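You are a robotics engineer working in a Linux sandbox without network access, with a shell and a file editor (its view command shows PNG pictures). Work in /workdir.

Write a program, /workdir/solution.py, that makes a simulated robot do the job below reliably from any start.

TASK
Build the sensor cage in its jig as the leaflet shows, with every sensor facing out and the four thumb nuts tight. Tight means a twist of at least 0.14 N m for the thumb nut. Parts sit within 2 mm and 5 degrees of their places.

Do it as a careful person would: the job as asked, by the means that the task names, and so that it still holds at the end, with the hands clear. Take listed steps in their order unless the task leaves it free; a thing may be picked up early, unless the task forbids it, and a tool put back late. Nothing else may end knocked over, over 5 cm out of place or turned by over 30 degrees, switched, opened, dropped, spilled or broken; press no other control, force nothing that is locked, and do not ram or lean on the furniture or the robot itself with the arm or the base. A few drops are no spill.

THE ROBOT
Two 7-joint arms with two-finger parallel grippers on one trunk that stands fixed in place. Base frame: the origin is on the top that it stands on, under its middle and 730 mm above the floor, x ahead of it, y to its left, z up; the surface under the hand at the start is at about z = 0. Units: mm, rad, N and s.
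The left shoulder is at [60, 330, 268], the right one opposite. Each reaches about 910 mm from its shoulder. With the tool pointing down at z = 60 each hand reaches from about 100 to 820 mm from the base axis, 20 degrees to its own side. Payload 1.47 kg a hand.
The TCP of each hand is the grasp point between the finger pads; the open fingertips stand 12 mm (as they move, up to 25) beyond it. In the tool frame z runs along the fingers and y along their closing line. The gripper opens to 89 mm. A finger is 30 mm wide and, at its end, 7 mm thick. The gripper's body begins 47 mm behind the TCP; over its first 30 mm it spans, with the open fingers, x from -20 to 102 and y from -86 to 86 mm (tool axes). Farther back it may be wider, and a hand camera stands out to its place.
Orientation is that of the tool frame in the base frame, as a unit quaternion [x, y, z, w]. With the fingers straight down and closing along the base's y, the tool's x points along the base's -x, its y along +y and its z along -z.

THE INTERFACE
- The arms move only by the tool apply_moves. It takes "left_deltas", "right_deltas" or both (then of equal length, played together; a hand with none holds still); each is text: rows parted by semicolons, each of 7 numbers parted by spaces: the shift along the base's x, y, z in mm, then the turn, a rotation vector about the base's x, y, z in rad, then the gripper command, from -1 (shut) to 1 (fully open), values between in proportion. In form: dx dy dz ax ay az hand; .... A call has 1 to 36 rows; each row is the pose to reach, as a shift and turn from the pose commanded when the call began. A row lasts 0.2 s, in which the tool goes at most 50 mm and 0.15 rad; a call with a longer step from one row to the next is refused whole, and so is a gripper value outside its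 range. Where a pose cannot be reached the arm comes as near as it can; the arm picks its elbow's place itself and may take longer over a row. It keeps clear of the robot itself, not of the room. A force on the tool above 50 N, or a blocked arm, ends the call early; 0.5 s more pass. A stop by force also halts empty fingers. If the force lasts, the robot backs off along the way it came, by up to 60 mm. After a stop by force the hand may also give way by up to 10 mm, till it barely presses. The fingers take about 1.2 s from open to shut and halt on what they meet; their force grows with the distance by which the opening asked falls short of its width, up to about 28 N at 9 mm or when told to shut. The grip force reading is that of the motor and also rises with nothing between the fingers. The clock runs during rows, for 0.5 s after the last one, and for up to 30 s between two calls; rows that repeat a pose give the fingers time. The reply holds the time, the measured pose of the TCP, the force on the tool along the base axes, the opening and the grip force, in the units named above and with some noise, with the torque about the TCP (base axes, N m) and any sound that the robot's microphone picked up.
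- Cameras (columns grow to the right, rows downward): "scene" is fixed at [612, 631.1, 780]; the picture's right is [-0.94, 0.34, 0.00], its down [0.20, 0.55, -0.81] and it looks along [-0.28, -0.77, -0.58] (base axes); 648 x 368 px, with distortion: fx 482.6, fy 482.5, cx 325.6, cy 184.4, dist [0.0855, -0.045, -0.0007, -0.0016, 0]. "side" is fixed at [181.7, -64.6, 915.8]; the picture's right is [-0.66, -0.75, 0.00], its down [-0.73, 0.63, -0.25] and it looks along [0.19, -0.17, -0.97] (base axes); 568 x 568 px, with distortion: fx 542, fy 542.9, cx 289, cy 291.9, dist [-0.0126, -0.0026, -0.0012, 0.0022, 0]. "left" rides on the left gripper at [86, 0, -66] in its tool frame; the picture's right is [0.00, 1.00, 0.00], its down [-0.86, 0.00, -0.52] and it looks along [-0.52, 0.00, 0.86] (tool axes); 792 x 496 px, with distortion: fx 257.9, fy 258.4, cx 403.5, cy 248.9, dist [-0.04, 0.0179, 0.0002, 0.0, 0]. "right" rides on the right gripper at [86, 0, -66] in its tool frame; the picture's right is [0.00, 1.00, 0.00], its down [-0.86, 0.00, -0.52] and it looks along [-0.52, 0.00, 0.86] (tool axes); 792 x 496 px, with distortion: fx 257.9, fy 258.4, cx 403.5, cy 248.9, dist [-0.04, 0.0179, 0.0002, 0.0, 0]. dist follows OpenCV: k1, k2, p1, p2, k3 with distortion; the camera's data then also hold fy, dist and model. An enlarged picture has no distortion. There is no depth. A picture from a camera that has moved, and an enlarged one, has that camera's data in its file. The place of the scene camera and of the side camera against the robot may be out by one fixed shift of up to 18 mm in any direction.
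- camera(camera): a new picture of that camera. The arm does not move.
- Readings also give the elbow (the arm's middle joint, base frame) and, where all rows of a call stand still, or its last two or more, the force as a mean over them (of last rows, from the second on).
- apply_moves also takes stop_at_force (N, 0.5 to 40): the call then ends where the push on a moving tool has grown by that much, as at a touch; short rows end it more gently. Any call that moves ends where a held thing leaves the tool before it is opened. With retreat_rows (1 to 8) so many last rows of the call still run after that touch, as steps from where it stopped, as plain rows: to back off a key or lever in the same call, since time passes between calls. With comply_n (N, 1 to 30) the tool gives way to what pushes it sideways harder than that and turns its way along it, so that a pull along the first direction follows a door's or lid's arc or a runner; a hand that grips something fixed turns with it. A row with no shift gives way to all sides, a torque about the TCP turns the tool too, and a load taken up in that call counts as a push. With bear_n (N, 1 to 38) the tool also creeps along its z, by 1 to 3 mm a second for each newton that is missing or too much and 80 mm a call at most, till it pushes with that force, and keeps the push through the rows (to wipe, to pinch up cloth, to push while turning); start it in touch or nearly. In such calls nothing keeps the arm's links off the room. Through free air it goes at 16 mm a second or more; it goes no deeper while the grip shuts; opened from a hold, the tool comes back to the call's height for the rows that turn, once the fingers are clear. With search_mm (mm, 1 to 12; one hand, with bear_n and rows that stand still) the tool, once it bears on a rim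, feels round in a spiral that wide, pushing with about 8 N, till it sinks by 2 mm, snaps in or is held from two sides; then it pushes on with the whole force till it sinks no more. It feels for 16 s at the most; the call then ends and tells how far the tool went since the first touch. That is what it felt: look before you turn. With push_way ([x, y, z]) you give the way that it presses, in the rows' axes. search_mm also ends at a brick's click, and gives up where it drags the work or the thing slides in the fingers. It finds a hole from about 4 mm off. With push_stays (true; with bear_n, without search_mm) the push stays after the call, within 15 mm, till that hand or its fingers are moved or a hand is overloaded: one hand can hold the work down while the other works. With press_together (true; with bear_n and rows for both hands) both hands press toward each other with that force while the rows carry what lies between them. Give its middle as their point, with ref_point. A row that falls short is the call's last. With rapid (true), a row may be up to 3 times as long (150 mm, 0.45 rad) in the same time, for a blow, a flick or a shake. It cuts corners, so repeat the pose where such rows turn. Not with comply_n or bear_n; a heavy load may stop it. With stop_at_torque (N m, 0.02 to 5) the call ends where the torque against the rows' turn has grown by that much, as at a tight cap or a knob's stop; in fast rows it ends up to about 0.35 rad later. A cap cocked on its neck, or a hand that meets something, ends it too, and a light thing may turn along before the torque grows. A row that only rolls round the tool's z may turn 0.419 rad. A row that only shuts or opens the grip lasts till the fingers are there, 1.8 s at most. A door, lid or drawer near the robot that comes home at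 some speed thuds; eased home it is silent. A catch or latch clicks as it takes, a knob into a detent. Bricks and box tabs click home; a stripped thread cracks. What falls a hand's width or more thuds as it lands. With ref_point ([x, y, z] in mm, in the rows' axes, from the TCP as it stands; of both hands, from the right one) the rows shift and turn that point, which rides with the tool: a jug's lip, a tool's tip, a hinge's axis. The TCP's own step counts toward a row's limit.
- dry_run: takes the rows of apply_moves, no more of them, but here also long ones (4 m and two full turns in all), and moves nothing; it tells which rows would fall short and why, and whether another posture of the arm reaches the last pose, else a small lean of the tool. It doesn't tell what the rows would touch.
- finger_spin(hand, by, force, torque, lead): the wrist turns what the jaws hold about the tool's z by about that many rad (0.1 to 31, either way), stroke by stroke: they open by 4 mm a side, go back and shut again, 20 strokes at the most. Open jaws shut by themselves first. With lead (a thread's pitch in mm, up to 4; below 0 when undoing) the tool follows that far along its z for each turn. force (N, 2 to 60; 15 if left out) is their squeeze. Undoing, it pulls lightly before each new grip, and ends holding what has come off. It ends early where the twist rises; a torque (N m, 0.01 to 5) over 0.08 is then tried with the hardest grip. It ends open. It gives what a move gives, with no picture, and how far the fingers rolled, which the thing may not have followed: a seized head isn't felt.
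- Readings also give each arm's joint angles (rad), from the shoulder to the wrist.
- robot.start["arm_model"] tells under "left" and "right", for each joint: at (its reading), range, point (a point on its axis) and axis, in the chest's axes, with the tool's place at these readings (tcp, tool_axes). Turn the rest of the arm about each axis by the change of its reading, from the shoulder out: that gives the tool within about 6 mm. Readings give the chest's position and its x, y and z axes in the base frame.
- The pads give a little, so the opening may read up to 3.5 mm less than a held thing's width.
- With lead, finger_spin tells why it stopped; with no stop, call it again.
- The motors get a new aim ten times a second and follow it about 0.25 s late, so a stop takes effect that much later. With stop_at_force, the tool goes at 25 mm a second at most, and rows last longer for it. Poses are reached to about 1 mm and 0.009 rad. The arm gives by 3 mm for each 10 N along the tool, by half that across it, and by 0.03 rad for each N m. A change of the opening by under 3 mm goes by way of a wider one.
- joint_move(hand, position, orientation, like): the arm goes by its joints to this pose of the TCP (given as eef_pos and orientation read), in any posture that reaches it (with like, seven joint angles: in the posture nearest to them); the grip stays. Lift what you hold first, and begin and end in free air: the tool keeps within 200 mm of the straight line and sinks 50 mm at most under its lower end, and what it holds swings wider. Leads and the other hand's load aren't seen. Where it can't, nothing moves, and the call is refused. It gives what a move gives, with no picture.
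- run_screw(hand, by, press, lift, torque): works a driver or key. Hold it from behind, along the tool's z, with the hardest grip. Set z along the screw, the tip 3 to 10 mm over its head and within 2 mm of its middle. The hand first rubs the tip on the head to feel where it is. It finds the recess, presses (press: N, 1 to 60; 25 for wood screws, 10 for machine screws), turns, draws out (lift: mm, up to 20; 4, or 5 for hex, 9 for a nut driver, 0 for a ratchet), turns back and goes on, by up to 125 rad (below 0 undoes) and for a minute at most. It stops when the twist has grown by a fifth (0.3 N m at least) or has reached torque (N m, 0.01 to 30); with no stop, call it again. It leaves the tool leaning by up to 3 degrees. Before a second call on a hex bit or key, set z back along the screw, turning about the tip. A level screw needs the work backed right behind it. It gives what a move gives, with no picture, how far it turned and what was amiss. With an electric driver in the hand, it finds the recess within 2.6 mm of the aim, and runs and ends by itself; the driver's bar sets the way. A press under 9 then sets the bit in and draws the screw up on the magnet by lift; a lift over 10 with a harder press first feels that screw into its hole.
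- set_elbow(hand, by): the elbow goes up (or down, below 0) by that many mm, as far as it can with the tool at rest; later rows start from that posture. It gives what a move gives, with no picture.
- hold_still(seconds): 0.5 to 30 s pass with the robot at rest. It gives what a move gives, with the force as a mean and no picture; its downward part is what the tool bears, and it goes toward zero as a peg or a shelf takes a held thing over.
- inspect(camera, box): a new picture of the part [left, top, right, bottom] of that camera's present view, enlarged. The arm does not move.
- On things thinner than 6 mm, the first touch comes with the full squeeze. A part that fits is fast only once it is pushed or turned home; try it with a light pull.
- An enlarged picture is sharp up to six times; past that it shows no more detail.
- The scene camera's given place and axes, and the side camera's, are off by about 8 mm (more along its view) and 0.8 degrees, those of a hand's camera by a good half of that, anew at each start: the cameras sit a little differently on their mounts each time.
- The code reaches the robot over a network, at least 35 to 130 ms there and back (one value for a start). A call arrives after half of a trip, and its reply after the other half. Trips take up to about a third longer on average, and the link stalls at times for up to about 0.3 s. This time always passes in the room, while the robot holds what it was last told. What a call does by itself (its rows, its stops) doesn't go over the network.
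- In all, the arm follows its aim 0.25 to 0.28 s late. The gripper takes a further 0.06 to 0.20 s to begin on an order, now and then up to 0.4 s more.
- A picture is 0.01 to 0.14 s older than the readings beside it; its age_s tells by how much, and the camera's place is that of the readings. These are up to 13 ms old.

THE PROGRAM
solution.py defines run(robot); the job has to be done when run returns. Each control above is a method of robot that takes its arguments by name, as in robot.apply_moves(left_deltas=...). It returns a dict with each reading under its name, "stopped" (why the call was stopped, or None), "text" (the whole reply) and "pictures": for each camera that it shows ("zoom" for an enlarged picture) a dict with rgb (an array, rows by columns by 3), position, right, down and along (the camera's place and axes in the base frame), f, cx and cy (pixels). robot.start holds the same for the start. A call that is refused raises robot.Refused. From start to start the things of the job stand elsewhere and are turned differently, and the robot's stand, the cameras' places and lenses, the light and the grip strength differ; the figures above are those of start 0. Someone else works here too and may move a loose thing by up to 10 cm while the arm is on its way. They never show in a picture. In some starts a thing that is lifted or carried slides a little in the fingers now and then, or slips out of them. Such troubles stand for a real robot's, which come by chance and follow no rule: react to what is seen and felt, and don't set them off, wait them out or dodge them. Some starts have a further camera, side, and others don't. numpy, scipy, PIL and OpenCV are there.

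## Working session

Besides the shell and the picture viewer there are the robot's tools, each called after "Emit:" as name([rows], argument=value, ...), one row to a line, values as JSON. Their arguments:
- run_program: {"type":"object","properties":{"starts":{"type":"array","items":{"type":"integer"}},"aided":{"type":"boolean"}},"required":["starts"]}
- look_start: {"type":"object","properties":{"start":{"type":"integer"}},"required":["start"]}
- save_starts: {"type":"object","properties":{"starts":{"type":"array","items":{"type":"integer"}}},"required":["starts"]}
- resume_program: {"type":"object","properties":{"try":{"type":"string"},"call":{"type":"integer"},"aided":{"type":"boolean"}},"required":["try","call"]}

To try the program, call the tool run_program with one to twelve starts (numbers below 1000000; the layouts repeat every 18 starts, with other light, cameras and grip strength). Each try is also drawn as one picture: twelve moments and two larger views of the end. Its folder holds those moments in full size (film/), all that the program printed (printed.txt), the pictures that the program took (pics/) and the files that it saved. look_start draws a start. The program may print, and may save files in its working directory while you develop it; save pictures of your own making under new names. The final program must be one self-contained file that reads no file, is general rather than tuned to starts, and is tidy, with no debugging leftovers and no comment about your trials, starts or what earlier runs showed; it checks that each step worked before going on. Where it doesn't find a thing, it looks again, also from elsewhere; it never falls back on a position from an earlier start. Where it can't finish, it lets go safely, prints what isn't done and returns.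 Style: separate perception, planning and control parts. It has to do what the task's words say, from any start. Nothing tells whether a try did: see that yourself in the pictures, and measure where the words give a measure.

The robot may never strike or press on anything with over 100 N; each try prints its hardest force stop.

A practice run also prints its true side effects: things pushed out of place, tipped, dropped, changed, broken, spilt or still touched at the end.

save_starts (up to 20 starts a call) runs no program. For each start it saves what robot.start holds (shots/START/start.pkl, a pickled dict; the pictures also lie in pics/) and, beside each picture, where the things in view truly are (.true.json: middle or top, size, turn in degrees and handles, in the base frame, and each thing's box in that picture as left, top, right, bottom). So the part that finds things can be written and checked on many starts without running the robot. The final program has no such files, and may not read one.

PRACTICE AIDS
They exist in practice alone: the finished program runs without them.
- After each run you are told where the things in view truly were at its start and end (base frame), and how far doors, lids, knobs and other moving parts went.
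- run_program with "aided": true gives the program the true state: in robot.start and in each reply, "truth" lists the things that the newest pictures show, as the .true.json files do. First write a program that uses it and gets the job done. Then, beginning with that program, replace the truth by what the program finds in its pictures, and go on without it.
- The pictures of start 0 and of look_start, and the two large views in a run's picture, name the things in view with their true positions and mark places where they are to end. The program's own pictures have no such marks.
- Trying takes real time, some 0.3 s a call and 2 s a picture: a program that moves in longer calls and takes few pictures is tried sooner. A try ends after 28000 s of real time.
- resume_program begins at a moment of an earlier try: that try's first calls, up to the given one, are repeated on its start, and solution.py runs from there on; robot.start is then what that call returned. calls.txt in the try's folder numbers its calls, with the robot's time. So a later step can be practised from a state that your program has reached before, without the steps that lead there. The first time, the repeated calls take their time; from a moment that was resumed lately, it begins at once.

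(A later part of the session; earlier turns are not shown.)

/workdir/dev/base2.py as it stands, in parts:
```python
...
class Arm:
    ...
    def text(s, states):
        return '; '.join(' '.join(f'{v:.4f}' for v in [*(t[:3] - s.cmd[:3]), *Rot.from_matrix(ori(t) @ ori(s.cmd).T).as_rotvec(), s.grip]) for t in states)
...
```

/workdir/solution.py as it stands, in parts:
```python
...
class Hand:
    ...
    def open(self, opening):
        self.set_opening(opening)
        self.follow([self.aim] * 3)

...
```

Emit:
run_program(starts=[228,218,219,220,221,222,223,230,231,232,233])

```text
start 228: the program ran to its end; ended at 2737 s after 1047 calls; force stops 0; side effects: none; picture: runs/041_start228/film.png
truly, at the start (base frame, mm): corner post middle [273.0, -108.0, 46.0], turned -93.0 degrees; sensor panel middle [264.0, -545.0, 41.0], turned -88.0 degrees; corner post middle [270.0, -156.0, 46.0], turned -93.0 degrees; sensor panel middle [300.0, -544.0, 41.0], turned -88.0 degrees; corner post middle [324.0, -111.0, 46.0], turned -93.0 degrees; sensor panel middle [336.0, -542.0, 41.0], turned -88.0 degrees; corner post middle [322.0, -159.0, 46.0], turned -93.0 degrees; sensor panel middle [372.0, -541.0, 41.0], turned -88.0 degrees; slip ring panel middle [109.0, -465.0, 17.0], turned 148.0 degrees; thumb nut middle [433.0, -125.0, 6.0], turned -81.0 degrees; thumb nut middle [182.0, -39.0, 6.0], turned -151.0 degrees; thumb nut middle [403.0, -337.0, 6.0], turned -2.0 degrees; thumb nut middle [135.0, -219.0, 6.0], turned 86.0 degrees; motor driver module middle [357.0, 38.0, 21.0], turned 0.0 degrees; insulating tape middle [586.0, -20.0, 10.0], turned 165.0 degrees; gyro module middle [357.0, 92.0, 15.0], turned -90.0 degrees
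truly, at the end (base frame, mm): corner post middle [330.0, -344.0, 48.0], turned -90.0 degrees; sensor panel middle [286.0, -346.0, 50.0], turned -1.0 degrees; corner post middle [242.0, -344.0, 48.0], turned -91.0 degrees; sensor panel middle [287.0, -253.0, 50.0], turned 179.0 degrees; corner post middle [331.0, -256.0, 48.0], turned -90.0 degrees; sensor panel middle [240.0, -299.0, 50.0], turned -90.0 degrees; corner post middle [242.0, -255.0, 48.0], turned -90.0 degrees; sensor panel middle [333.0, -300.0, 50.0], turned 90.0 degrees; slip ring panel middle [286.0, -300.0, 103.0], turned 180.0 degrees; thumb nut middle [330.0, -256.0, 94.0], turned -117.0 degrees; thumb nut middle [242.0, -344.0, 94.0], turned -13.0 degrees; thumb nut middle [330.0, -344.0, 94.0], turned -33.0 degrees; thumb nut middle [242.0, -256.0, 94.0], turned 30.0 degrees; cage base middle [286.0, -300.0, 52.0], turned -90.0 degrees; cage leaflet middle [628.0, -301.0, 133.0], turned -91.0 degrees; peg board middle [249.0, -131.0, 12.0], turned -94.0 degrees
Trouble with a thumb nut: it is not where it was expected.
Trouble with a thumb nut: the arm was stopped (right hand): the arm was blocked; the commanded pose is now the measured one.
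Putting the thumb nut back: the arm was stopped (right hand): the arm was blocked; the commanded pose is now the measured one.
Putting the thumb nut back: the arm found no way there.
Trouble with a thumb nut: the hand did not get through.
The cage is built and its four thumb nuts are tight.

start 218: the program ran to its end; ended at 2254 s after 971 calls; force stops 0; side effects: none; picture: runs/041_start218/film.png
truly, at the start (base frame, mm): corner post middle [386.0, 80.0, 46.0], turned -92.0 degrees; sensor panel middle [286.0, -360.0, 41.0], turned -105.0 degrees; corner post middle [384.0, 32.0, 46.0], turned -92.0 degrees; sensor panel middle [321.0, -369.0, 41.0], turned -105.0 degrees; corner post middle [438.0, 77.0, 46.0], turned -92.0 degrees; sensor panel middle [356.0, -378.0, 41.0], turned -105.0 degrees; corner post middle [436.0, 29.0, 46.0], turned -92.0 degrees; sensor panel middle [390.0, -388.0, 41.0], turned -105.0 degrees; slip ring panel middle [185.0, -357.0, 17.0], turned 173.0 degrees; thumb nut middle [266.0, 23.0, 14.0], turned -105.0 degrees; thumb nut middle [468.0, -102.0, 6.0], turned 115.0 degrees; thumb nut middle [445.0, -29.0, 6.0], turned -85.0 degrees; thumb nut middle [475.0, -277.0, 6.0], turned -133.0 degrees; peg board middle [363.0, 56.0, 12.0], turned -92.0 degrees; motor driver module middle [407.0, 188.0, 21.0], turned 0.0 degrees; purple blade fuse middle [341.0, 188.0, 19.0], turned -90.0 degrees
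truly, at the end (base frame, mm): corner post middle [292.0, -194.0, 48.0], turned -88.0 degrees; sensor panel middle [337.0, -196.0, 50.0], turned 1.0 degrees; corner post middle [292.0, -106.0, 48.0], turned -90.0 degrees; sensor panel middle [337.0, -103.0, 50.0], turned -180.0 degrees; corner post middle [381.0, -194.0, 48.0], turned -90.0 degrees; sensor panel middle [383.0, -150.0, 50.0], turned 90.0 degrees; corner post middle [380.0, -106.0, 48.0], turned -180.0 degrees; sensor panel middle [290.0, -150.0, 50.0], turned -90.0 degrees; slip ring panel middle [336.0, -150.0, 103.0], turned -90.0 degrees; thumb nut middle [292.0, -106.0, 94.0], turned -158.0 degrees; thumb nut middle [292.0, -194.0, 94.0], turned 75.0 degrees; thumb nut middle [380.0, -106.0, 94.0], turned -95.0 degrees; thumb nut middle [380.0, -194.0, 94.0], turned -152.0 degrees; cage base middle [336.0, -150.0, 52.0], turned -90.0 degrees; voltage regulator middle [341.0, 242.0, 20.0], turned 0.0 degrees; gyro module middle [407.0, 242.0, 15.0], turned -90.0 degrees
Putting the slip ring panel back: it does not go in.
Trouble with a thumb nut: it is not where it was expected.
The cage is built and its four thumb nuts are tight.

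start 219: the program ran to its end; ended at 2462 s after 975 calls; force stops 0; side effects: none; picture: runs/041_start219/film.png
truly, at the start (base frame, mm): corner post middle [358.0, 49.0, 46.0], turned -90.0 degrees; sensor panel middle [305.0, -405.0, 41.0], turned -64.0 degrees; corner post middle [358.0, 1.0, 46.0], turned -90.0 degrees; sensor panel middle [337.0, -389.0, 41.0], turned -64.0 degrees; corner post middle [410.0, 49.0, 46.0], turned -90.0 degrees; sensor panel middle [369.0, -373.0, 41.0], turned -64.0 degrees; corner post middle [410.0, 1.0, 46.0], turned -90.0 degrees; sensor panel middle [402.0, -358.0, 41.0], turned -64.0 degrees; slip ring panel middle [478.0, -172.0, 17.0], turned -158.0 degrees; thumb nut middle [181.0, -30.0, 6.0], turned -53.0 degrees; thumb nut middle [217.0, -150.0, 6.0], turned -177.0 degrees; thumb nut middle [258.0, 1.0, 14.0], turned 171.0 degrees; thumb nut middle [476.0, 51.0, 6.0], turned -92.0 degrees; motor driver module middle [407.0, 188.0, 21.0], turned 0.0 degrees; peg board middle [336.0, 25.0, 12.0], turned -90.0 degrees; purple blade fuse middle [341.0, 188.0, 19.0], turned -90.0 degrees
truly, at the end (base frame, mm): corner post middle [292.0, -106.0, 48.0], turned -90.0 degrees; sensor panel middle [335.0, -197.0, 50.0], turned 0.0 degrees; corner post middle [380.0, -194.0, 48.0], turned -90.0 degrees; sensor panel middle [337.0, -104.0, 50.0], turned 180.0 degrees; corner post middle [291.0, -194.0, 48.0], turned 179.0 degrees; sensor panel middle [290.0, -150.0, 50.0], turned -90.0 degrees; corner post middle [381.0, -106.0, 48.0], turned 0.0 degrees; sensor panel middle [383.0, -151.0, 50.0], turned 89.0 degrees; slip ring panel middle [336.0, -150.0, 103.0], turned 179.0 degrees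; thumb nut middle [292.0, -106.0, 94.0], turned -80.0 degrees; thumb nut middle [292.0, -194.0, 94.0], turned 163.0 degrees; thumb nut middle [380.0, -194.0, 94.0], turned 81.0 degrees; thumb nut middle [380.0, -106.0, 94.0], turned -111.0 degrees; cage base middle [336.0, -150.0, 52.0], turned -90.0 degrees; voltage regulator middle [341.0, 242.0, 20.0], turned 0.0 degrees; gyro module middle [407.0, 242.0, 15.0], turned -90.0 degrees
A corner post slipped out of the fingers.
A corner post slipped out of the fingers.
A corner post slipped out of the fingers.
Trouble with a thumb nut: it is not where it was expected.
The cage is built and its four thumb nuts are tight.

start 220: the program ran to its end; ended at 2098 s after 866 calls; force stops 0; side effects: none; picture: runs/041_start220/film.png
truly, at the start (base frame, mm): corner post middle [307.0, 34.0, 46.0], turned -85.0 degrees; sensor panel middle [413.0, -292.0, 41.0], turned -110.0 degrees; corner post middle [311.0, -14.0, 46.0], turned -85.0 degrees; sensor panel middle [447.0, -304.0, 41.0], turned -110.0 degrees; corner post middle [359.0, 38.0, 46.0], turned -85.0 degrees; sensor panel middle [481.0, -317.0, 41.0], turned -110.0 degrees; corner post middle [363.0, -10.0, 46.0], turned -85.0 degrees; sensor panel middle [515.0, -329.0, 41.0], turned -110.0 degrees; slip ring panel middle [246.0, -350.0, 17.0], turned -96.0 degrees; thumb nut middle [231.0, -138.0, 6.0], turned -45.0 degrees; thumb nut middle [304.0, -252.0, 6.0], turned -82.0 degrees; thumb nut middle [206.0, 92.0, 6.0], turned -110.0 degrees; thumb nut middle [150.0, -265.0, 6.0], turned -156.0 degrees; cage base middle [336.0, -150.0, 52.0], turned -90.0 degrees; peg board middle [287.0, 8.0, 12.0], turned -85.0 degrees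; motor driver module middle [407.0, 188.0, 21.0], turned 0.0 degrees
truly, at the end (base frame, mm): corner post middle [292.0, -106.0, 48.0], turned -91.0 degrees; sensor panel middle [336.0, -197.0, 50.0], turned 0.0 degrees; corner post middle [292.0, -194.0, 48.0], turned -90.0 degrees; sensor panel middle [337.0, -103.0, 50.0], turned 180.0 degrees; corner post middle [380.0, -194.0, 48.0], turned -90.0 degrees; sensor panel middle [290.0, -149.0, 50.0], turned -91.0 degrees; corner post middle [381.0, -106.0, 48.0], turned -90.0 degrees; sensor panel middle [383.0, -151.0, 50.0], turned 89.0 degrees; slip ring panel middle [337.0, -149.0, 103.0], turned -90.0 degrees; thumb nut middle [292.0, -106.0, 94.0], turned -106.0 degrees; thumb nut middle [380.0, -194.0, 94.0], turned -106.0 degrees; thumb nut middle [380.0, -106.0, 94.0], turned -179.0 degrees; thumb nut middle [292.0, -194.0, 94.0], turned 120.0 degrees; cage base middle [336.0, -150.0, 52.0], turned -90.0 degrees; voltage regulator middle [341.0, 242.0, 20.0], turned 0.0 degrees; gyro module middle [407.0, 242.0, 15.0], turned -90.0 degrees
The cage is built and its four thumb nuts are tight.

start 221: the program ran to its end; ended at 2242 s after 932 calls; force stops 0; side effects: none; picture: runs/041_start221/film.png
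truly, at the start (base frame, mm): corner post middle [355.0, 39.0, 46.0], turned -100.0 degrees; sensor panel middle [313.0, -319.0, 41.0], turned -89.0 degrees; corner post middle [346.0, -9.0, 46.0], turned -100.0 degrees; sensor panel middle [349.0, -318.0, 41.0], turned -89.0 degrees; corner post middle [406.0, 29.0, 46.0], turned -100.0 degrees; sensor panel middle [385.0, -317.0, 41.0], turned -89.0 degrees; corner post middle [398.0, -18.0, 46.0], turned -100.0 degrees; sensor panel middle [421.0, -317.0, 41.0], turned -89.0 degrees; slip ring panel middle [171.0, -224.0, 17.0], turned -15.0 degrees; thumb nut middle [443.0, -226.0, 6.0], turned 146.0 degrees; thumb nut middle [520.0, -165.0, 6.0], turned 173.0 degrees; thumb nut middle [459.0, -19.0, 6.0], turned -145.0 degrees; thumb nut middle [174.0, -39.0, 6.0], turned 133.0 degrees; panel rack middle [370.0, -318.0, 10.0], turned -89.0 degrees; peg board middle [329.0, 19.0, 12.0], turned -100.0 degrees; tape measure middle [516.0, -435.0, 33.0], turned -170.0 degrees
truly, at the end (base frame, mm): corner post middle [292.0, -106.0, 48.0], turned -90.0 degrees; sensor panel middle [336.0, -196.0, 50.0], turned 0.0 degrees; corner post middle [292.0, -194.0, 48.0], turned -91.0 degrees; sensor panel middle [336.0, -104.0, 50.0], turned 180.0 degrees; corner post middle [380.0, -106.0, 48.0], turned -90.0 degrees; sensor panel middle [289.0, -149.0, 50.0], turned -90.0 degrees; corner post middle [380.0, -194.0, 48.0], turned -90.0 degrees; sensor panel middle [382.0, -150.0, 50.0], turned 90.0 degrees; slip ring panel middle [336.0, -150.0, 103.0], turned 0.0 degrees; thumb nut middle [380.0, -194.0, 94.0], turned 110.0 degrees; thumb nut middle [380.0, -106.0, 94.0], turned 162.0 degrees; thumb nut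 middle [292.0, -106.0, 94.0], turned -179.0 degrees; thumb nut middle [292.0, -194.0, 94.0], turned 72.0 degrees; cage base middle [336.0, -150.0, 52.0], turned -90.0 degrees; voltage regulator middle [341.0, 242.0, 20.0], turned 0.0 degrees; gyro module middle [407.0, 242.0, 15.0], turned -90.0 degrees
The cage is built and its four thumb nuts are tight.

start 222: the program ran to its end; ended at 2324 s after 965 calls; force stops 0; side effects: none; picture: runs/041_start222/film.png
truly, at the start (base frame, mm): corner post middle [388.0, 59.0, 46.0], turned -105.0 degrees; sensor panel middle [321.0, -312.0, 41.0], turned -92.0 degrees; corner post middle [375.0, 13.0, 46.0], turned -105.0 degrees; sensor panel middle [357.0, -313.0, 41.0], turned -92.0 degrees; corner post middle [438.0, 46.0, 46.0], turned -105.0 degrees; sensor panel middle [393.0, -315.0, 41.0], turned -92.0 degrees; corner post middle [426.0, -1.0, 46.0], turned -105.0 degrees; sensor panel middle [429.0, -316.0, 41.0], turned -92.0 degrees; slip ring panel middle [196.0, -377.0, 17.0], turned -86.0 degrees; thumb nut middle [437.0, -121.0, 6.0], turned 3.0 degrees; thumb nut middle [503.0, -219.0, 6.0], turned 32.0 degrees; thumb nut middle [496.0, -166.0, 6.0], turned -37.0 degrees; thumb nut middle [353.0, 85.0, 14.0], turned -136.0 degrees; panel rack middle [379.0, -314.0, 10.0], turned -92.0 degrees; peg board middle [361.0, 42.0, 12.0], turned -105.0 degrees; tape measure middle [516.0, -435.0, 33.0], turned -170.0 degrees
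truly, at the end (base frame, mm): corner post middle [292.0, -106.0, 48.0], turned -90.0 degrees; sensor panel middle [337.0, -196.0, 50.0], turned 0.0 degrees; corner post middle [380.0, -106.0, 48.0], turned -90.0 degrees; sensor panel middle [337.0, -103.0, 50.0], turned -180.0 degrees; corner post middle [292.0, -194.0, 48.0], turned -180.0 degrees; sensor panel middle [290.0, -149.0, 50.0], turned -90.0 degrees; corner post middle [380.0, -194.0, 48.0], turned -90.0 degrees; sensor panel middle [383.0, -149.0, 50.0], turned 90.0 degrees; slip ring panel middle [337.0, -150.0, 103.0], turned -90.0 degrees; thumb nut middle [292.0, -106.0, 94.0], turned -12.0 degrees; thumb nut middle [380.0, -194.0, 94.0], turned -5.0 degrees; thumb nut middle [380.0, -106.0, 94.0], turned -24.0 degrees; thumb nut middle [292.0, -194.0, 94.0], turned 164.0 degrees; cage base middle [336.0, -150.0, 52.0], turned -90.0 degrees; voltage regulator middle [341.0, 242.0, 20.0], turned 0.0 degrees; gyro module middle [407.0, 242.0, 15.0], turned -90.0 degrees
Trouble with a corner post: it is not where it was expected.
A thumb nut slipped out of the fingers.
The cage is built and its four thumb nuts are tight.

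start 223: the program ran to its end; ended at 2189 s after 933 calls; force stops 0; side effects: none; picture: runs/041_start223/film.png
truly, at the start (base frame, mm): corner post middle [320.0, 46.0, 46.0], turned -67.0 degrees; sensor panel middle [391.0, -300.0, 41.0], turned -93.0 degrees; corner post middle [339.0, 2.0, 46.0], turned -67.0 degrees; sensor panel middle [427.0, -301.0, 41.0], turned -93.0 degrees; corner post middle [368.0, 67.0, 46.0], turned -67.0 degrees; sensor panel middle [463.0, -303.0, 41.0], turned -93.0 degrees; corner post middle [387.0, 22.0, 46.0], turned -67.0 degrees; sensor panel middle [499.0, -305.0, 41.0], turned -93.0 degrees; slip ring panel middle [269.0, -355.0, 17.0], turned 164.0 degrees; thumb nut middle [232.0, -234.0, 6.0], turned 153.0 degrees; thumb nut middle [170.0, 51.0, 6.0], turned 85.0 degrees; thumb nut middle [161.0, -117.0, 6.0], turned 0.0 degrees; thumb nut middle [451.0, 58.0, 6.0], turned 147.0 degrees; tape measure middle [516.0, -435.0, 33.0], turned -170.0 degrees; panel rack middle [448.0, -302.0, 10.0], turned -93.0 degrees; insulating tape middle [616.0, -430.0, 10.0], turned 110.0 degrees
truly, at the end (base frame, mm): corner post middle [292.0, -105.0, 48.0], turned -90.0 degrees; sensor panel middle [337.0, -197.0, 50.0], turned 0.0 degrees; corner post middle [380.0, -106.0, 48.0], turned 180.0 degrees; sensor panel middle [337.0, -103.0, 50.0], turned 180.0 degrees; corner post middle [380.0, -194.0, 48.0], turned -90.0 degrees; sensor panel middle [290.0, -149.0, 50.0], turned -90.0 degrees; corner post middle [292.0, -194.0, 48.0], turned -90.0 degrees; sensor panel middle [383.0, -150.0, 50.0], turned 90.0 degrees; slip ring panel middle [336.0, -150.0, 103.0], turned 179.0 degrees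; thumb nut middle [292.0, -194.0, 94.0], turned 138.0 degrees; thumb nut middle [380.0, -194.0, 94.0], turned 24.0 degrees; thumb nut middle [292.0, -106.0, 94.0], turned -31.0 degrees; thumb nut middle [380.0, -106.0, 94.0], turned 99.0 degrees; cage base middle [336.0, -150.0, 52.0], turned -90.0 degrees; voltage regulator middle [341.0, 242.0, 20.0], turned 0.0 degrees; gyro module middle [407.0, 242.0, 15.0], turned -90.0 degrees
Trouble with a thumb nut: the fingers did not get there.
Trouble with a thumb nut: the fingers did not get there.
The cage is built and its four thumb nuts are tight.

start 230: the program ran to its end; ended at 2176 s after 880 calls; force stops 0; side effects: none; picture: runs/041_start230/film.png
truly, at the start (base frame, mm): corner post middle [344.0, 26.0, 46.0], turned -93.0 degrees; sensor panel middle [377.0, -343.0, 41.0], turned -88.0 degrees; corner post middle [342.0, -22.0, 46.0], turned -93.0 degrees; sensor panel middle [413.0, -342.0, 41.0], turned -88.0 degrees; corner post middle [396.0, 23.0, 46.0], turned -93.0 degrees; sensor panel middle [449.0, -340.0, 41.0], turned -88.0 degrees; corner post middle [394.0, -25.0, 46.0], turned -93.0 degrees; sensor panel middle [485.0, -339.0, 41.0], turned -88.0 degrees; slip ring panel middle [274.0, -335.0, 17.0], turned -79.0 degrees; thumb nut middle [177.0, -141.0, 6.0], turned 47.0 degrees; thumb nut middle [259.0, 42.0, 14.0], turned -2.0 degrees; thumb nut middle [480.0, -161.0, 6.0], turned 128.0 degrees; thumb nut middle [303.0, 94.0, 6.0], turned -26.0 degrees; tape measure middle [516.0, -435.0, 33.0], turned -170.0 degrees; panel rack middle [434.0, -341.0, 10.0], turned -88.0 degrees; insulating tape middle [616.0, -430.0, 10.0], turned 110.0 degrees
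truly, at the end (base frame, mm): corner post middle [292.0, -106.0, 48.0], turned -90.0 degrees; sensor panel middle [336.0, -197.0, 50.0], turned 0.0 degrees; corner post middle [292.0, -194.0, 48.0], turned -90.0 degrees; sensor panel middle [337.0, -104.0, 50.0], turned 180.0 degrees; corner post middle [380.0, -195.0, 48.0], turned -90.0 degrees; sensor panel middle [290.0, -150.0, 50.0], turned -91.0 degrees; corner post middle [380.0, -107.0, 48.0], turned 89.0 degrees; sensor panel middle [383.0, -151.0, 50.0], turned 89.0 degrees; slip ring panel middle [336.0, -150.0, 103.0], turned -91.0 degrees; thumb nut middle [292.0, -106.0, 94.0], turned 9.0 degrees; thumb nut middle [292.0, -194.0, 94.0], turned -104.0 degrees; thumb nut middle [380.0, -106.0, 94.0], turned 120.0 degrees; thumb nut middle [380.0, -194.0, 94.0], turned -92.0 degrees; cage base middle [336.0, -150.0, 52.0], turned -90.0 degrees; voltage regulator middle [341.0, 242.0, 20.0], turned 0.0 degrees; gyro module middle [407.0, 242.0, 15.0], turned -90.0 degrees
Trouble with a thumb nut: it is not where it was expected.
The cage is built and its four thumb nuts are tight.

start 231: the program ran to its end; ended at 2238 s after 946 calls; force stops 0; side effects: none; picture: runs/041_start231/film.png
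truly, at the start (base frame, mm): corner post middle [323.0, 55.0, 46.0], turned -88.0 degrees; sensor panel middle [386.0, -320.0, 41.0], turned -93.0 degrees; corner post middle [325.0, 7.0, 46.0], turned -88.0 degrees; sensor panel middle [422.0, -322.0, 41.0], turned -93.0 degrees; corner post middle [375.0, 57.0, 46.0], turned -88.0 degrees; sensor panel middle [458.0, -324.0, 41.0], turned -93.0 degrees; corner post middle [377.0, 9.0, 46.0], turned -88.0 degrees; sensor panel middle [494.0, -325.0, 41.0], turned -93.0 degrees; slip ring panel middle [150.0, -176.0, 17.0], turned 44.0 degrees; thumb nut middle [500.0, -29.0, 6.0], turned 100.0 degrees; thumb nut middle [491.0, 61.0, 6.0], turned 26.0 degrees; thumb nut middle [466.0, -127.0, 6.0], turned 102.0 degrees; thumb nut middle [440.0, -73.0, 6.0], turned -73.0 degrees; panel rack middle [443.0, -323.0, 10.0], turned -93.0 degrees; tape measure middle [516.0, -435.0, 33.0], turned -170.0 degrees; peg board middle [302.0, 30.0, 12.0], turned -88.0 degrees
truly, at the end (base frame, mm): corner post middle [292.0, -106.0, 48.0], turned -92.0 degrees; sensor panel middle [335.0, -197.0, 50.0], turned 0.0 degrees; corner post middle [291.0, -194.0, 48.0], turned -91.0 degrees; sensor panel middle [337.0, -103.0, 50.0], turned 180.0 degrees; corner post middle [381.0, -106.0, 48.0], turned -91.0 degrees; sensor panel middle [290.0, -149.0, 50.0], turned -90.0 degrees; corner post middle [380.0, -195.0, 48.0], turned -90.0 degrees; sensor panel middle [383.0, -151.0, 50.0], turned 90.0 degrees; slip ring panel middle [336.0, -150.0, 103.0], turned 0.0 degrees; thumb nut middle [292.0, -194.0, 94.0], turned 65.0 degrees; thumb nut middle [380.0, -194.0, 94.0], turned -5.0 degrees; thumb nut middle [380.0,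 -106.0, 94.0], turned 93.0 degrees; thumb nut middle [292.0, -106.0, 94.0], turned -81.0 degrees; cage base middle [336.0, -150.0, 52.0], turned -90.0 degrees; voltage regulator middle [341.0, 242.0, 20.0], turned 0.0 degrees; gyro module middle [407.0, 242.0, 15.0], turned -90.0 degrees
The cage is built and its four thumb nuts are tight.

start 232: the program ran to its end; ended at 2239 s after 953 calls; force stops 0; side effects: none; picture: runs/041_start232/film.png
truly, at the start (base frame, mm): corner post middle [448.0, 78.0, 46.0], turned -88.0 degrees; sensor panel middle [400.0, -299.0, 41.0], turned -86.0 degrees; corner post middle [449.0, 30.0, 46.0], turned -88.0 degrees; sensor panel middle [436.0, -297.0, 41.0], turned -86.0 degrees; corner post middle [500.0, 80.0, 46.0], turned -88.0 degrees; sensor panel middle [471.0, -294.0, 41.0], turned -86.0 degrees; corner post middle [501.0, 32.0, 46.0], turned -88.0 degrees; sensor panel middle [507.0, -292.0, 41.0], turned -86.0 degrees; slip ring panel middle [200.0, -390.0, 17.0], turned -58.0 degrees; thumb nut middle [289.0, -14.0, 6.0], turned 152.0 degrees; thumb nut middle [343.0, -275.0, 6.0], turned -180.0 degrees; thumb nut middle [177.0, -24.0, 6.0], turned 149.0 degrees; thumb nut middle [151.0, -138.0, 6.0], turned 122.0 degrees; tape measure middle [516.0, -435.0, 33.0], turned -170.0 degrees; panel rack middle [457.0, -295.0, 10.0], turned -86.0 degrees; insulating tape middle [616.0, -430.0, 10.0], turned 110.0 degrees
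truly, at the end (base frame, mm): corner post middle [292.0, -106.0, 48.0], turned -90.0 degrees; sensor panel middle [336.0, -196.0, 50.0], turned 0.0 degrees; corner post middle [292.0, -194.0, 48.0], turned -90.0 degrees; sensor panel middle [336.0, -104.0, 50.0], turned 180.0 degrees; corner post middle [380.0, -106.0, 48.0], turned 0.0 degrees; sensor panel middle [290.0, -150.0, 50.0], turned -90.0 degrees; corner post middle [380.0, -194.0, 48.0], turned -91.0 degrees; sensor panel middle [383.0, -151.0, 50.0], turned 90.0 degrees; slip ring panel middle [336.0, -150.0, 103.0], turned -90.0 degrees; thumb nut middle [292.0, -194.0, 94.0], turned 70.0 degrees; thumb nut middle [380.0, -194.0, 94.0], turned 176.0 degrees; thumb nut middle [380.0, -106.0, 94.0], turned 104.0 degrees; thumb nut middle [292.0, -106.0, 94.0], turned 100.0 degrees; cage base middle [336.0, -150.0, 52.0], turned -90.0 degrees; voltage regulator middle [341.0, 242.0, 20.0], turned 0.0 degrees; gyro module middle [407.0, 242.0, 15.0], turned -90.0 degrees
Trouble with a thumb nut: it is not where it was expected.
The cage is built and its four thumb nuts are tight.

start 233: the program ran to its end; ended at 2706 s after 1089 calls; force stops 0; side effects: none; picture: runs/041_start233/film.png
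truly, at the start (base frame, mm): corner post middle [412.0, -37.0, 46.0], turned -89.0 degrees; sensor panel middle [402.0, -427.0, 41.0], turned -93.0 degrees; corner post middle [413.0, -85.0, 46.0], turned -89.0 degrees; sensor panel middle [438.0, -429.0, 41.0], turned -93.0 degrees; corner post middle [464.0, -36.0, 46.0], turned -89.0 degrees; sensor panel middle [474.0, -431.0, 41.0], turned -93.0 degrees; corner post middle [465.0, -84.0, 46.0], turned -89.0 degrees; sensor panel middle [510.0, -433.0, 41.0], turned -93.0 degrees; slip ring panel middle [168.0, -456.0, 17.0], turned 122.0 degrees; thumb nut middle [444.0, -261.0, 6.0], turned 75.0 degrees; thumb nut middle [246.0, 8.0, 6.0], turned -64.0 degrees; thumb nut middle [192.0, -57.0, 6.0], turned -103.0 degrees; thumb nut middle [518.0, -327.0, 6.0], turned -97.0 degrees; peg board middle [390.0, -61.0, 12.0], turned -89.0 degrees; motor driver module middle [407.0, 88.0, 21.0], turned 0.0 degrees; purple blade fuse middle [341.0, 88.0, 19.0], turned -90.0 degrees
truly, at the end (base frame, mm): corner post middle [292.0, -294.0, 48.0], turned -92.0 degrees; sensor panel middle [337.0, -297.0, 50.0], turned 0.0 degrees; corner post middle [292.0, -206.0, 48.0], turned -91.0 degrees; sensor panel middle [336.0, -203.0, 50.0], turned -180.0 degrees; corner post middle [381.0, -206.0, 48.0], turned -90.0 degrees; sensor panel middle [290.0, -250.0, 50.0], turned -90.0 degrees; corner post middle [381.0, -294.0, 48.0], turned 0.0 degrees; sensor panel middle [383.0, -250.0, 50.0], turned 90.0 degrees; slip ring panel middle [337.0, -250.0, 103.0], turned 180.0 degrees; thumb nut middle [380.0, -294.0, 94.0], turned 48.0 degrees; thumb nut middle [292.0, -206.0, 94.0], turned -122.0 degrees; thumb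 nut middle [292.0, -294.0, 94.0], turned 178.0 degrees; thumb nut middle [380.0, -206.0, 94.0], turned -107.0 degrees; cage base middle [336.0, -250.0, 52.0], turned -90.0 degrees; peg board middle [391.0, -64.0, 12.0], turned -89.0 degrees; voltage regulator middle [341.0, 142.0, 20.0], turned 0.0 degrees
A corner post slipped out of the fingers.
Putting the corner post back: it does not go in.
Putting the corner post back: it does not go in.
A corner post slipped out of the fingers.
Trouble with a corner post: it is no longer there.
Trouble with a corner post: it is no longer there.
Trouble with a corner post: it is not where it was expected.
Putting the corner post back: it does not go in.
The cage is built and its four thumb nuts are tight.
```

```bash
cd /workdir; md5sum solution.py runs/041_start233/solution.py; for d in runs/041_*; do echo "== $d"; sort $d/printed.txt | uniq -c; done; ls runs/041_start228/film; python - <<'E'
from PIL import Image, ImageDraw
import glob
ds=sorted(glob.glob('runs/041_*'))
W,H=640,400
im=Image.new('RGB',(W*3,H*4))
for i,d in enumerate(ds):
    f=Image.open(d+'/film.png').convert('RGB'); w,h=f.size
    p=f.crop((w*3//4,int(h*.4),w,int(h*.6)))
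    fs=sorted(glob.glob(d+'/film/*'))
    p=Image.open(fs[11] if len(fs)>11 else fs[-1]).convert('RGB'); p.thumbnail((W,H))
    ImageDraw.Draw(p).text((4,4),d[-3:],fill=(255,0,0))
    im.paste(p,((i%3)*W,(i//3)*H))
im.save('/tmp/ends041.png')
E
sed -n 330,560p runs/041_start228/calls.txt | awk '{printf "%s:%s(%s) ", $1, substr($4,1,3), int($2)} END {print ""}'
```

```text
ec1a61499512004bff650e9994206693  solution.py
ec1a61499512004bff650e9994206693  runs/041_start233/solution.py
== runs/041_start218
      1 Putting the slip ring panel back: it does not go in.
      1 The cage is built and its four thumb nuts are tight.
      1 Trouble with a thumb nut: it is not where it was expected.
== runs/041_start219
      3 A corner post slipped out of the fingers.
      1 The cage is built and its four thumb nuts are tight.
      1 Trouble with a thumb nut: it is not where it was expected.
== runs/041_start220
      1 The cage is built and its four thumb nuts are tight.
== runs/041_start221
      1 The cage is built and its four thumb nuts are tight.
== runs/041_start222
      1 A thumb nut slipped out of the fingers.
      1 The cage is built and its four thumb nuts are tight.
      1 Trouble with a corner post: it is not where it was expected.
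== runs/041_start223
      1 The cage is built and its four thumb nuts are tight.
      2 Trouble with a thumb nut: the fingers did not get there.
== runs/041_start228
      1 Putting the thumb nut back: the arm found no way there.
      1 Putting the thumb nut back: the arm was stopped (right hand): the arm was blocked; the commanded pose is now the measured one.
      1 The cage is built and its four thumb nuts are tight.
      1 Trouble with a thumb nut: it is not where it was expected.
      1 Trouble with a thumb nut: the arm was stopped (right hand): the arm was blocked; the commanded pose is now the measured one.
      1 Trouble with a thumb nut: the hand did not get through.
== runs/041_start230
      1 The cage is built and its four thumb nuts are tight.
      1 Trouble with a thumb nut: it is not where it was expected.
== runs/041_start231
      1 The cage is built and its four thumb nuts are tight.
== runs/041_start232
      1 The cage is built and its four thumb nuts are tight.
      1 Trouble with a thumb nut: it is not where it was expected.
== runs/041_start233
      2 A corner post slipped out of the fingers.
      3 Putting the corner post back: it does not go in.
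      1 The cage is built and its four thumb nuts are tight.
      2 Trouble with a corner post: it is no longer there.
      1 Trouble with a corner post: it is not where it was expected.
00_0s.png
01_82s.png
02_135s.png
03_271s.png
04_419s.png
05_718s.png
06_893s.png
07_1234s.png
08_1530s.png
09_2104s.png
10_2464s.png
11_2737s.png
330:ins(559) 331:joi(561) 332:app(563) 333:ins(563) 334:app(564) 335:app(567) 336:fin(575) 337:app(576) 338:joi(578) 339:app(581) 340:fin(589) 341:app(590) 342:joi(592) 343:app(595) 344:fin(603) 345:app(605) 346:joi(607) 347:app(610) 348:fin(617) 349:app(618) 350:joi(621) 351:app(623) 352:fin(631) 353:app(632) 354:joi(635) 355:app(637) 356:fin(645) 357:app(647) 358:joi(649) 359:app(652) 360:fin(660) 361:app(661) 362:joi(663) 363:app(666) 364:fin(673) 365:app(675) 366:joi(678) 367:app(680) 368:fin(688) 369:app(689) 370:joi(691) 371:app(694) 372:fin(702) 373:app(703) 374:joi(706) 375:app(709) 376:fin(716) 377:app(718) 378:joi(720) 379:app(723) 380:fin(731) 381:app(732) 382:joi(734) 383:app(737) 384:fin(745) 385:app(746) 386:joi(748) 387:app(751) 388:fin(758) 389:app(760) 390:joi(762) 391:app(765) 392:fin(773) 393:app(774) 394:joi(777) 395:app(780) 396:fin(787) 397:app(789) 398:joi(791) 399:app(794) 400:fin(802) 401:app(803) 402:joi(805) 403:app(808) 404:fin(816) 405:app(817) 406:joi(819) 407:app(822) 408:fin(830) 409:app(831) 410:joi(834) 411:app(836) 412:fin(844) 413:app(845) 414:joi(847) 415:app(850) 416:fin(858) 417:app(859) 418:joi(862) 419:app(865) 420:fin(872) 421:app(873) 422:joi(876) 423:app(879) 424:fin(886) 425:app(887) 426:joi(890) 427:app(892) 428:fin(908) 429:app(909) 430:app(910) 431:app(911) 432:joi(913) 433:ins(913) 434:joi(915) 435:ins(916) 436:joi(919) 437:ins(919) 438:joi(921) 439:ins(922) 440:joi(925) 441:app(930) 442:ins(930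) 443:app(931) 444:app(934) 445:app(936) 446:app(938) 447:app(939) 448:app(941) 449:ins(941) 450:joi(943) 451:ins(943) 452:app(944) 453:app(946) 454:app(949) 455:app(950) 456:app(953) 457:app(955) 458:app(957) 459:app(958) 460:app(959) 461:joi(961) 462:ins(961) 463:joi(963) 464:ins(963) 465:joi(967) 466:app(969) 467:ins(969) 468:app(970) 469:app(973) 470:fin(980) 471:app(982) 472:joi(984) 473:app(987) 474:fin(994) 475:app(995) 476:joi(998) 477:app(1001) 478:fin(1008) 479:app(1009) 480:joi(1012) 481:app(1014) 482:fin(1022) 483:app(1023) 484:joi(1025) 485:app(1028) 486:fin(1036) 487:app(1037) 488:joi(1039) 489:app(1042) 490:fin(1049) 491:app(1051) 492:joi(1053) 493:app(1056) 494:fin(1064) 495:app(1065) 496:joi(1067) 497:app(1070) 498:fin(1078) 499:app(1079) 500:joi(1081) 501:app(1084) 502:fin(1091) 503:app(1093) 504:joi(1095) 505:app(1098) 506:fin(1106) 507:app(1107) 508:joi(1109) 509:app(1112) 510:fin(1120) 511:app(1121) 512:joi(1123) 513:app(1126) 514:fin(1134) 515:app(1135) 516:joi(1137) 517:app(1140) 518:fin(1148) 519:app(1149) 520:joi(1151) 521:app(1154) 522:fin(1162) 523:app(1163) 524:joi(1166) 525:app(1168) 526:fin(1176) 527:app(1178) 528:joi(1180) 529:app(1183) 530:fin(1191) 531:app(1192) 532:joi(1194) 533:app(1197) 534:fin(1205) 535:app(1207) 536:joi(1209) 537:app(1212) 538:fin(1219) 539:app(1221) 540:joi(1223) 541:app(1226) 542:fin(1234) 543:app(1236) 544:joi(1238) 545:app(1241) 546:fin(1248) 547:app(1249) 548:joi(1252) 549:app(1254) 550:fin(1262) 551:app(1263) 552:joi(1266) 553:app(1269) 554:fin(1276) 555:app(1277) 556:joi(1280) 557:app(1282) 558:fin(1290) 559:app(1291) 560:joi(1294) 
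```

View /tmp/ends041.png

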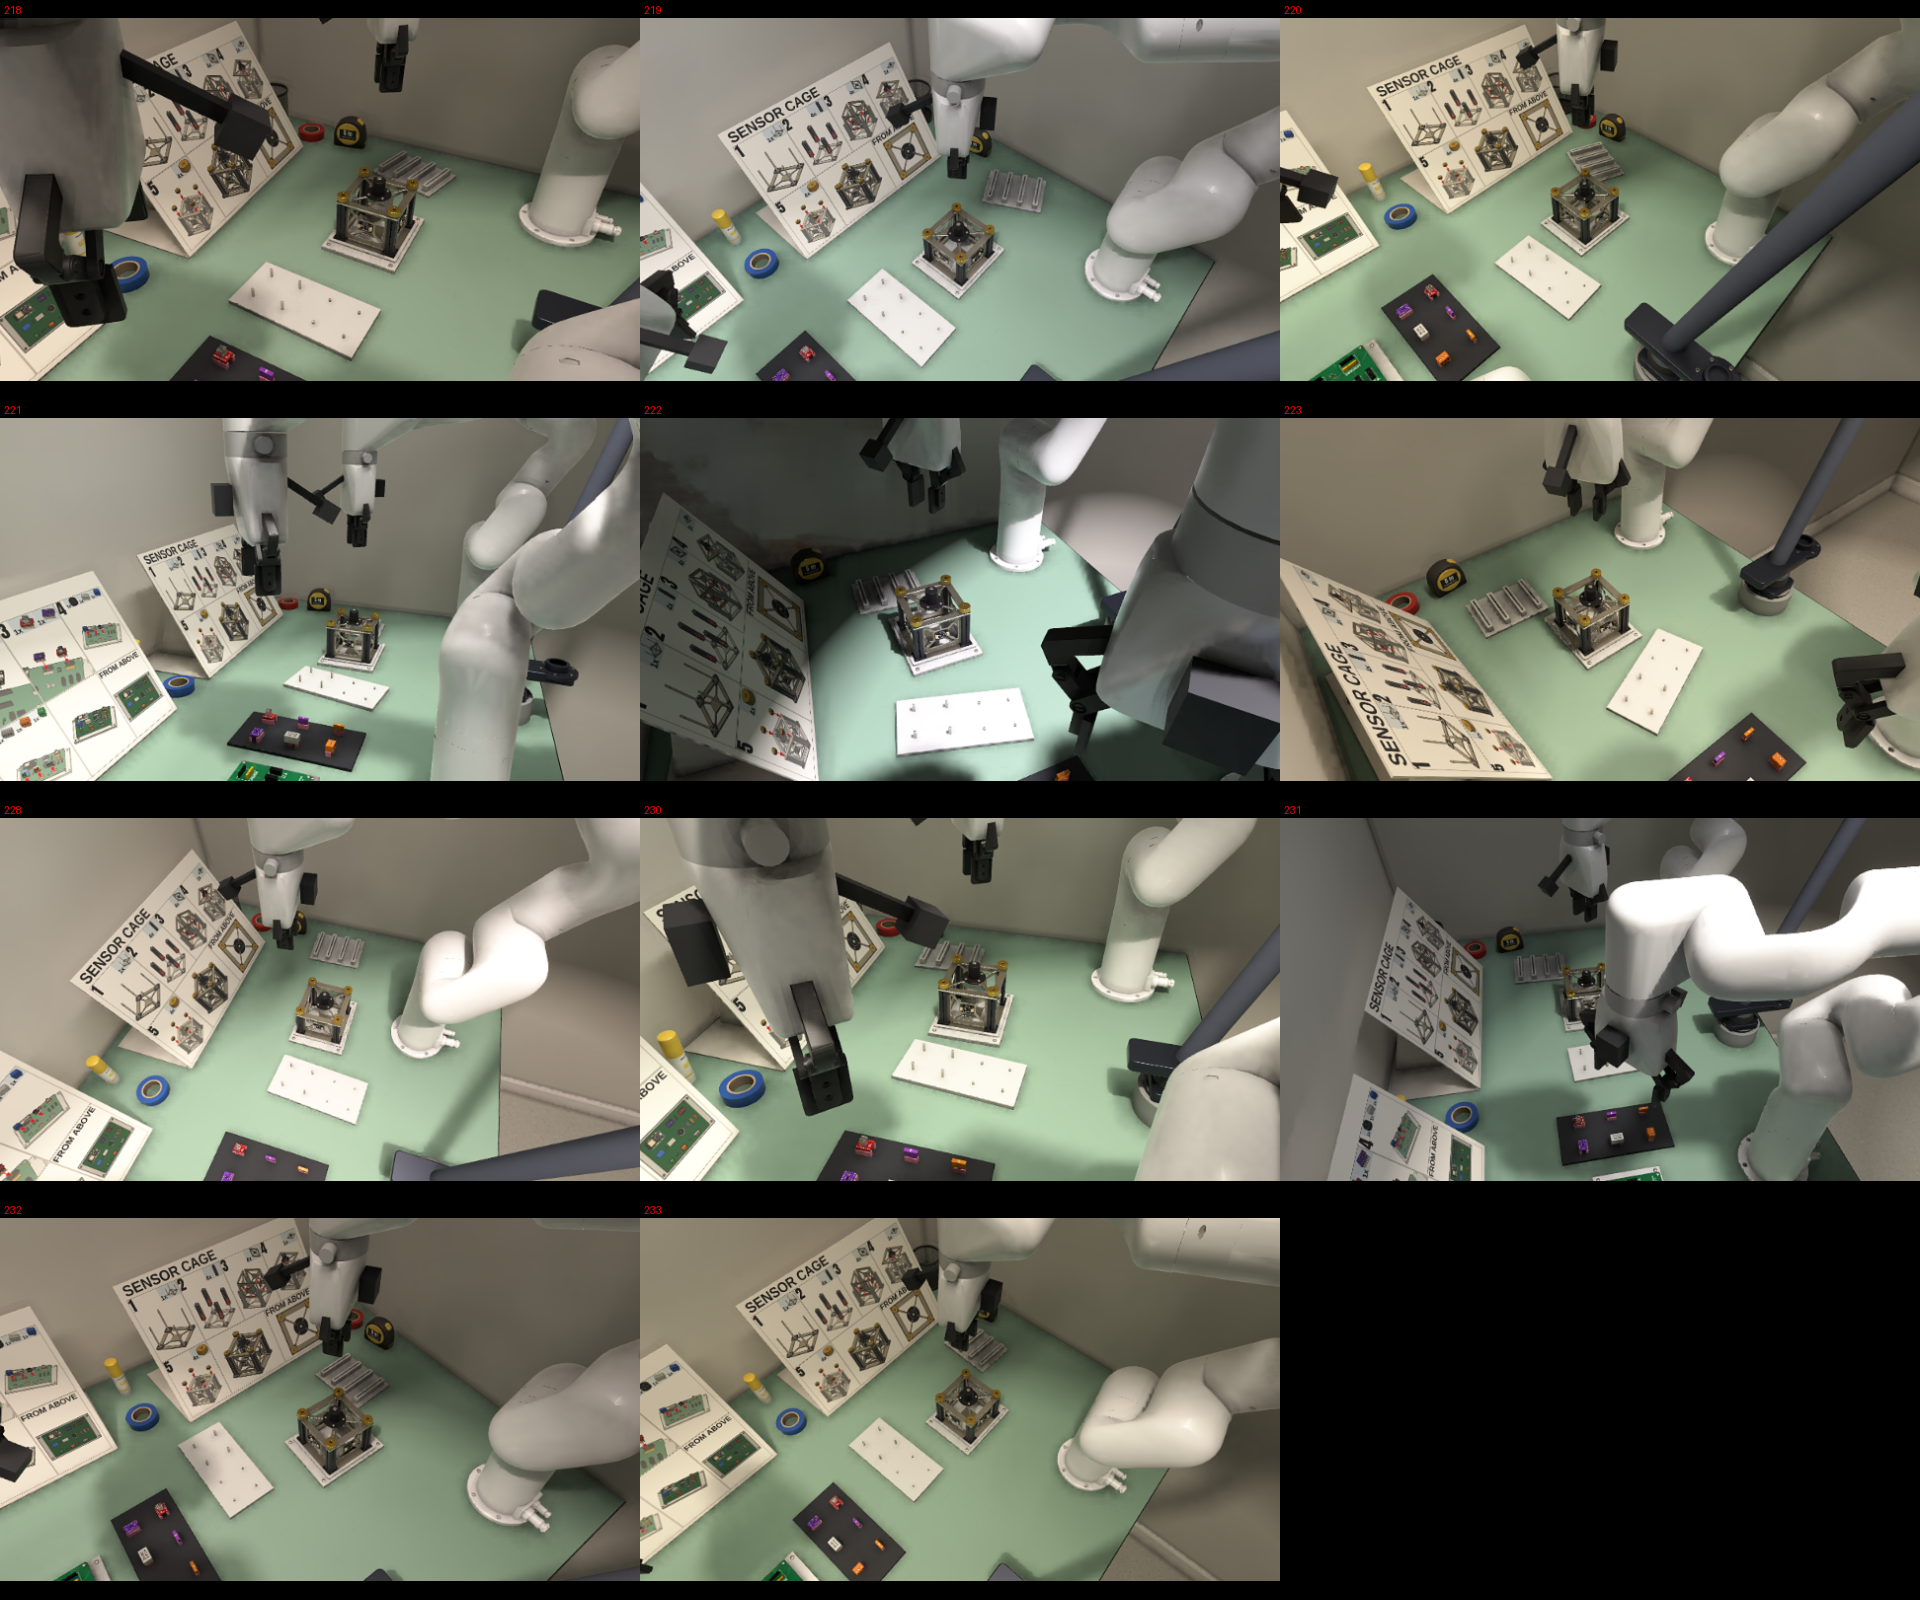

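View /workdir/runs/041_start228/film.png

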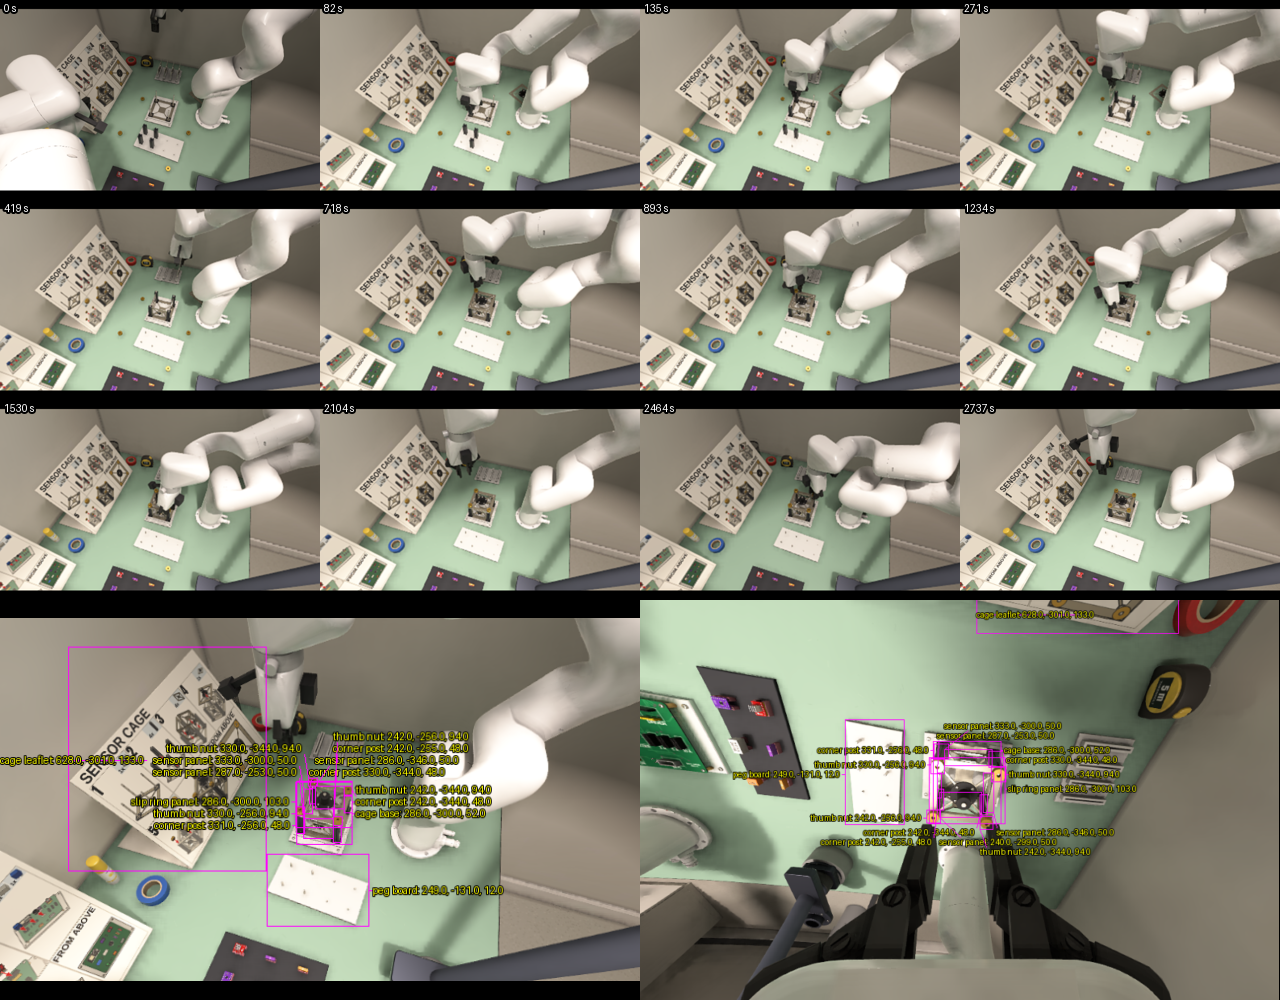

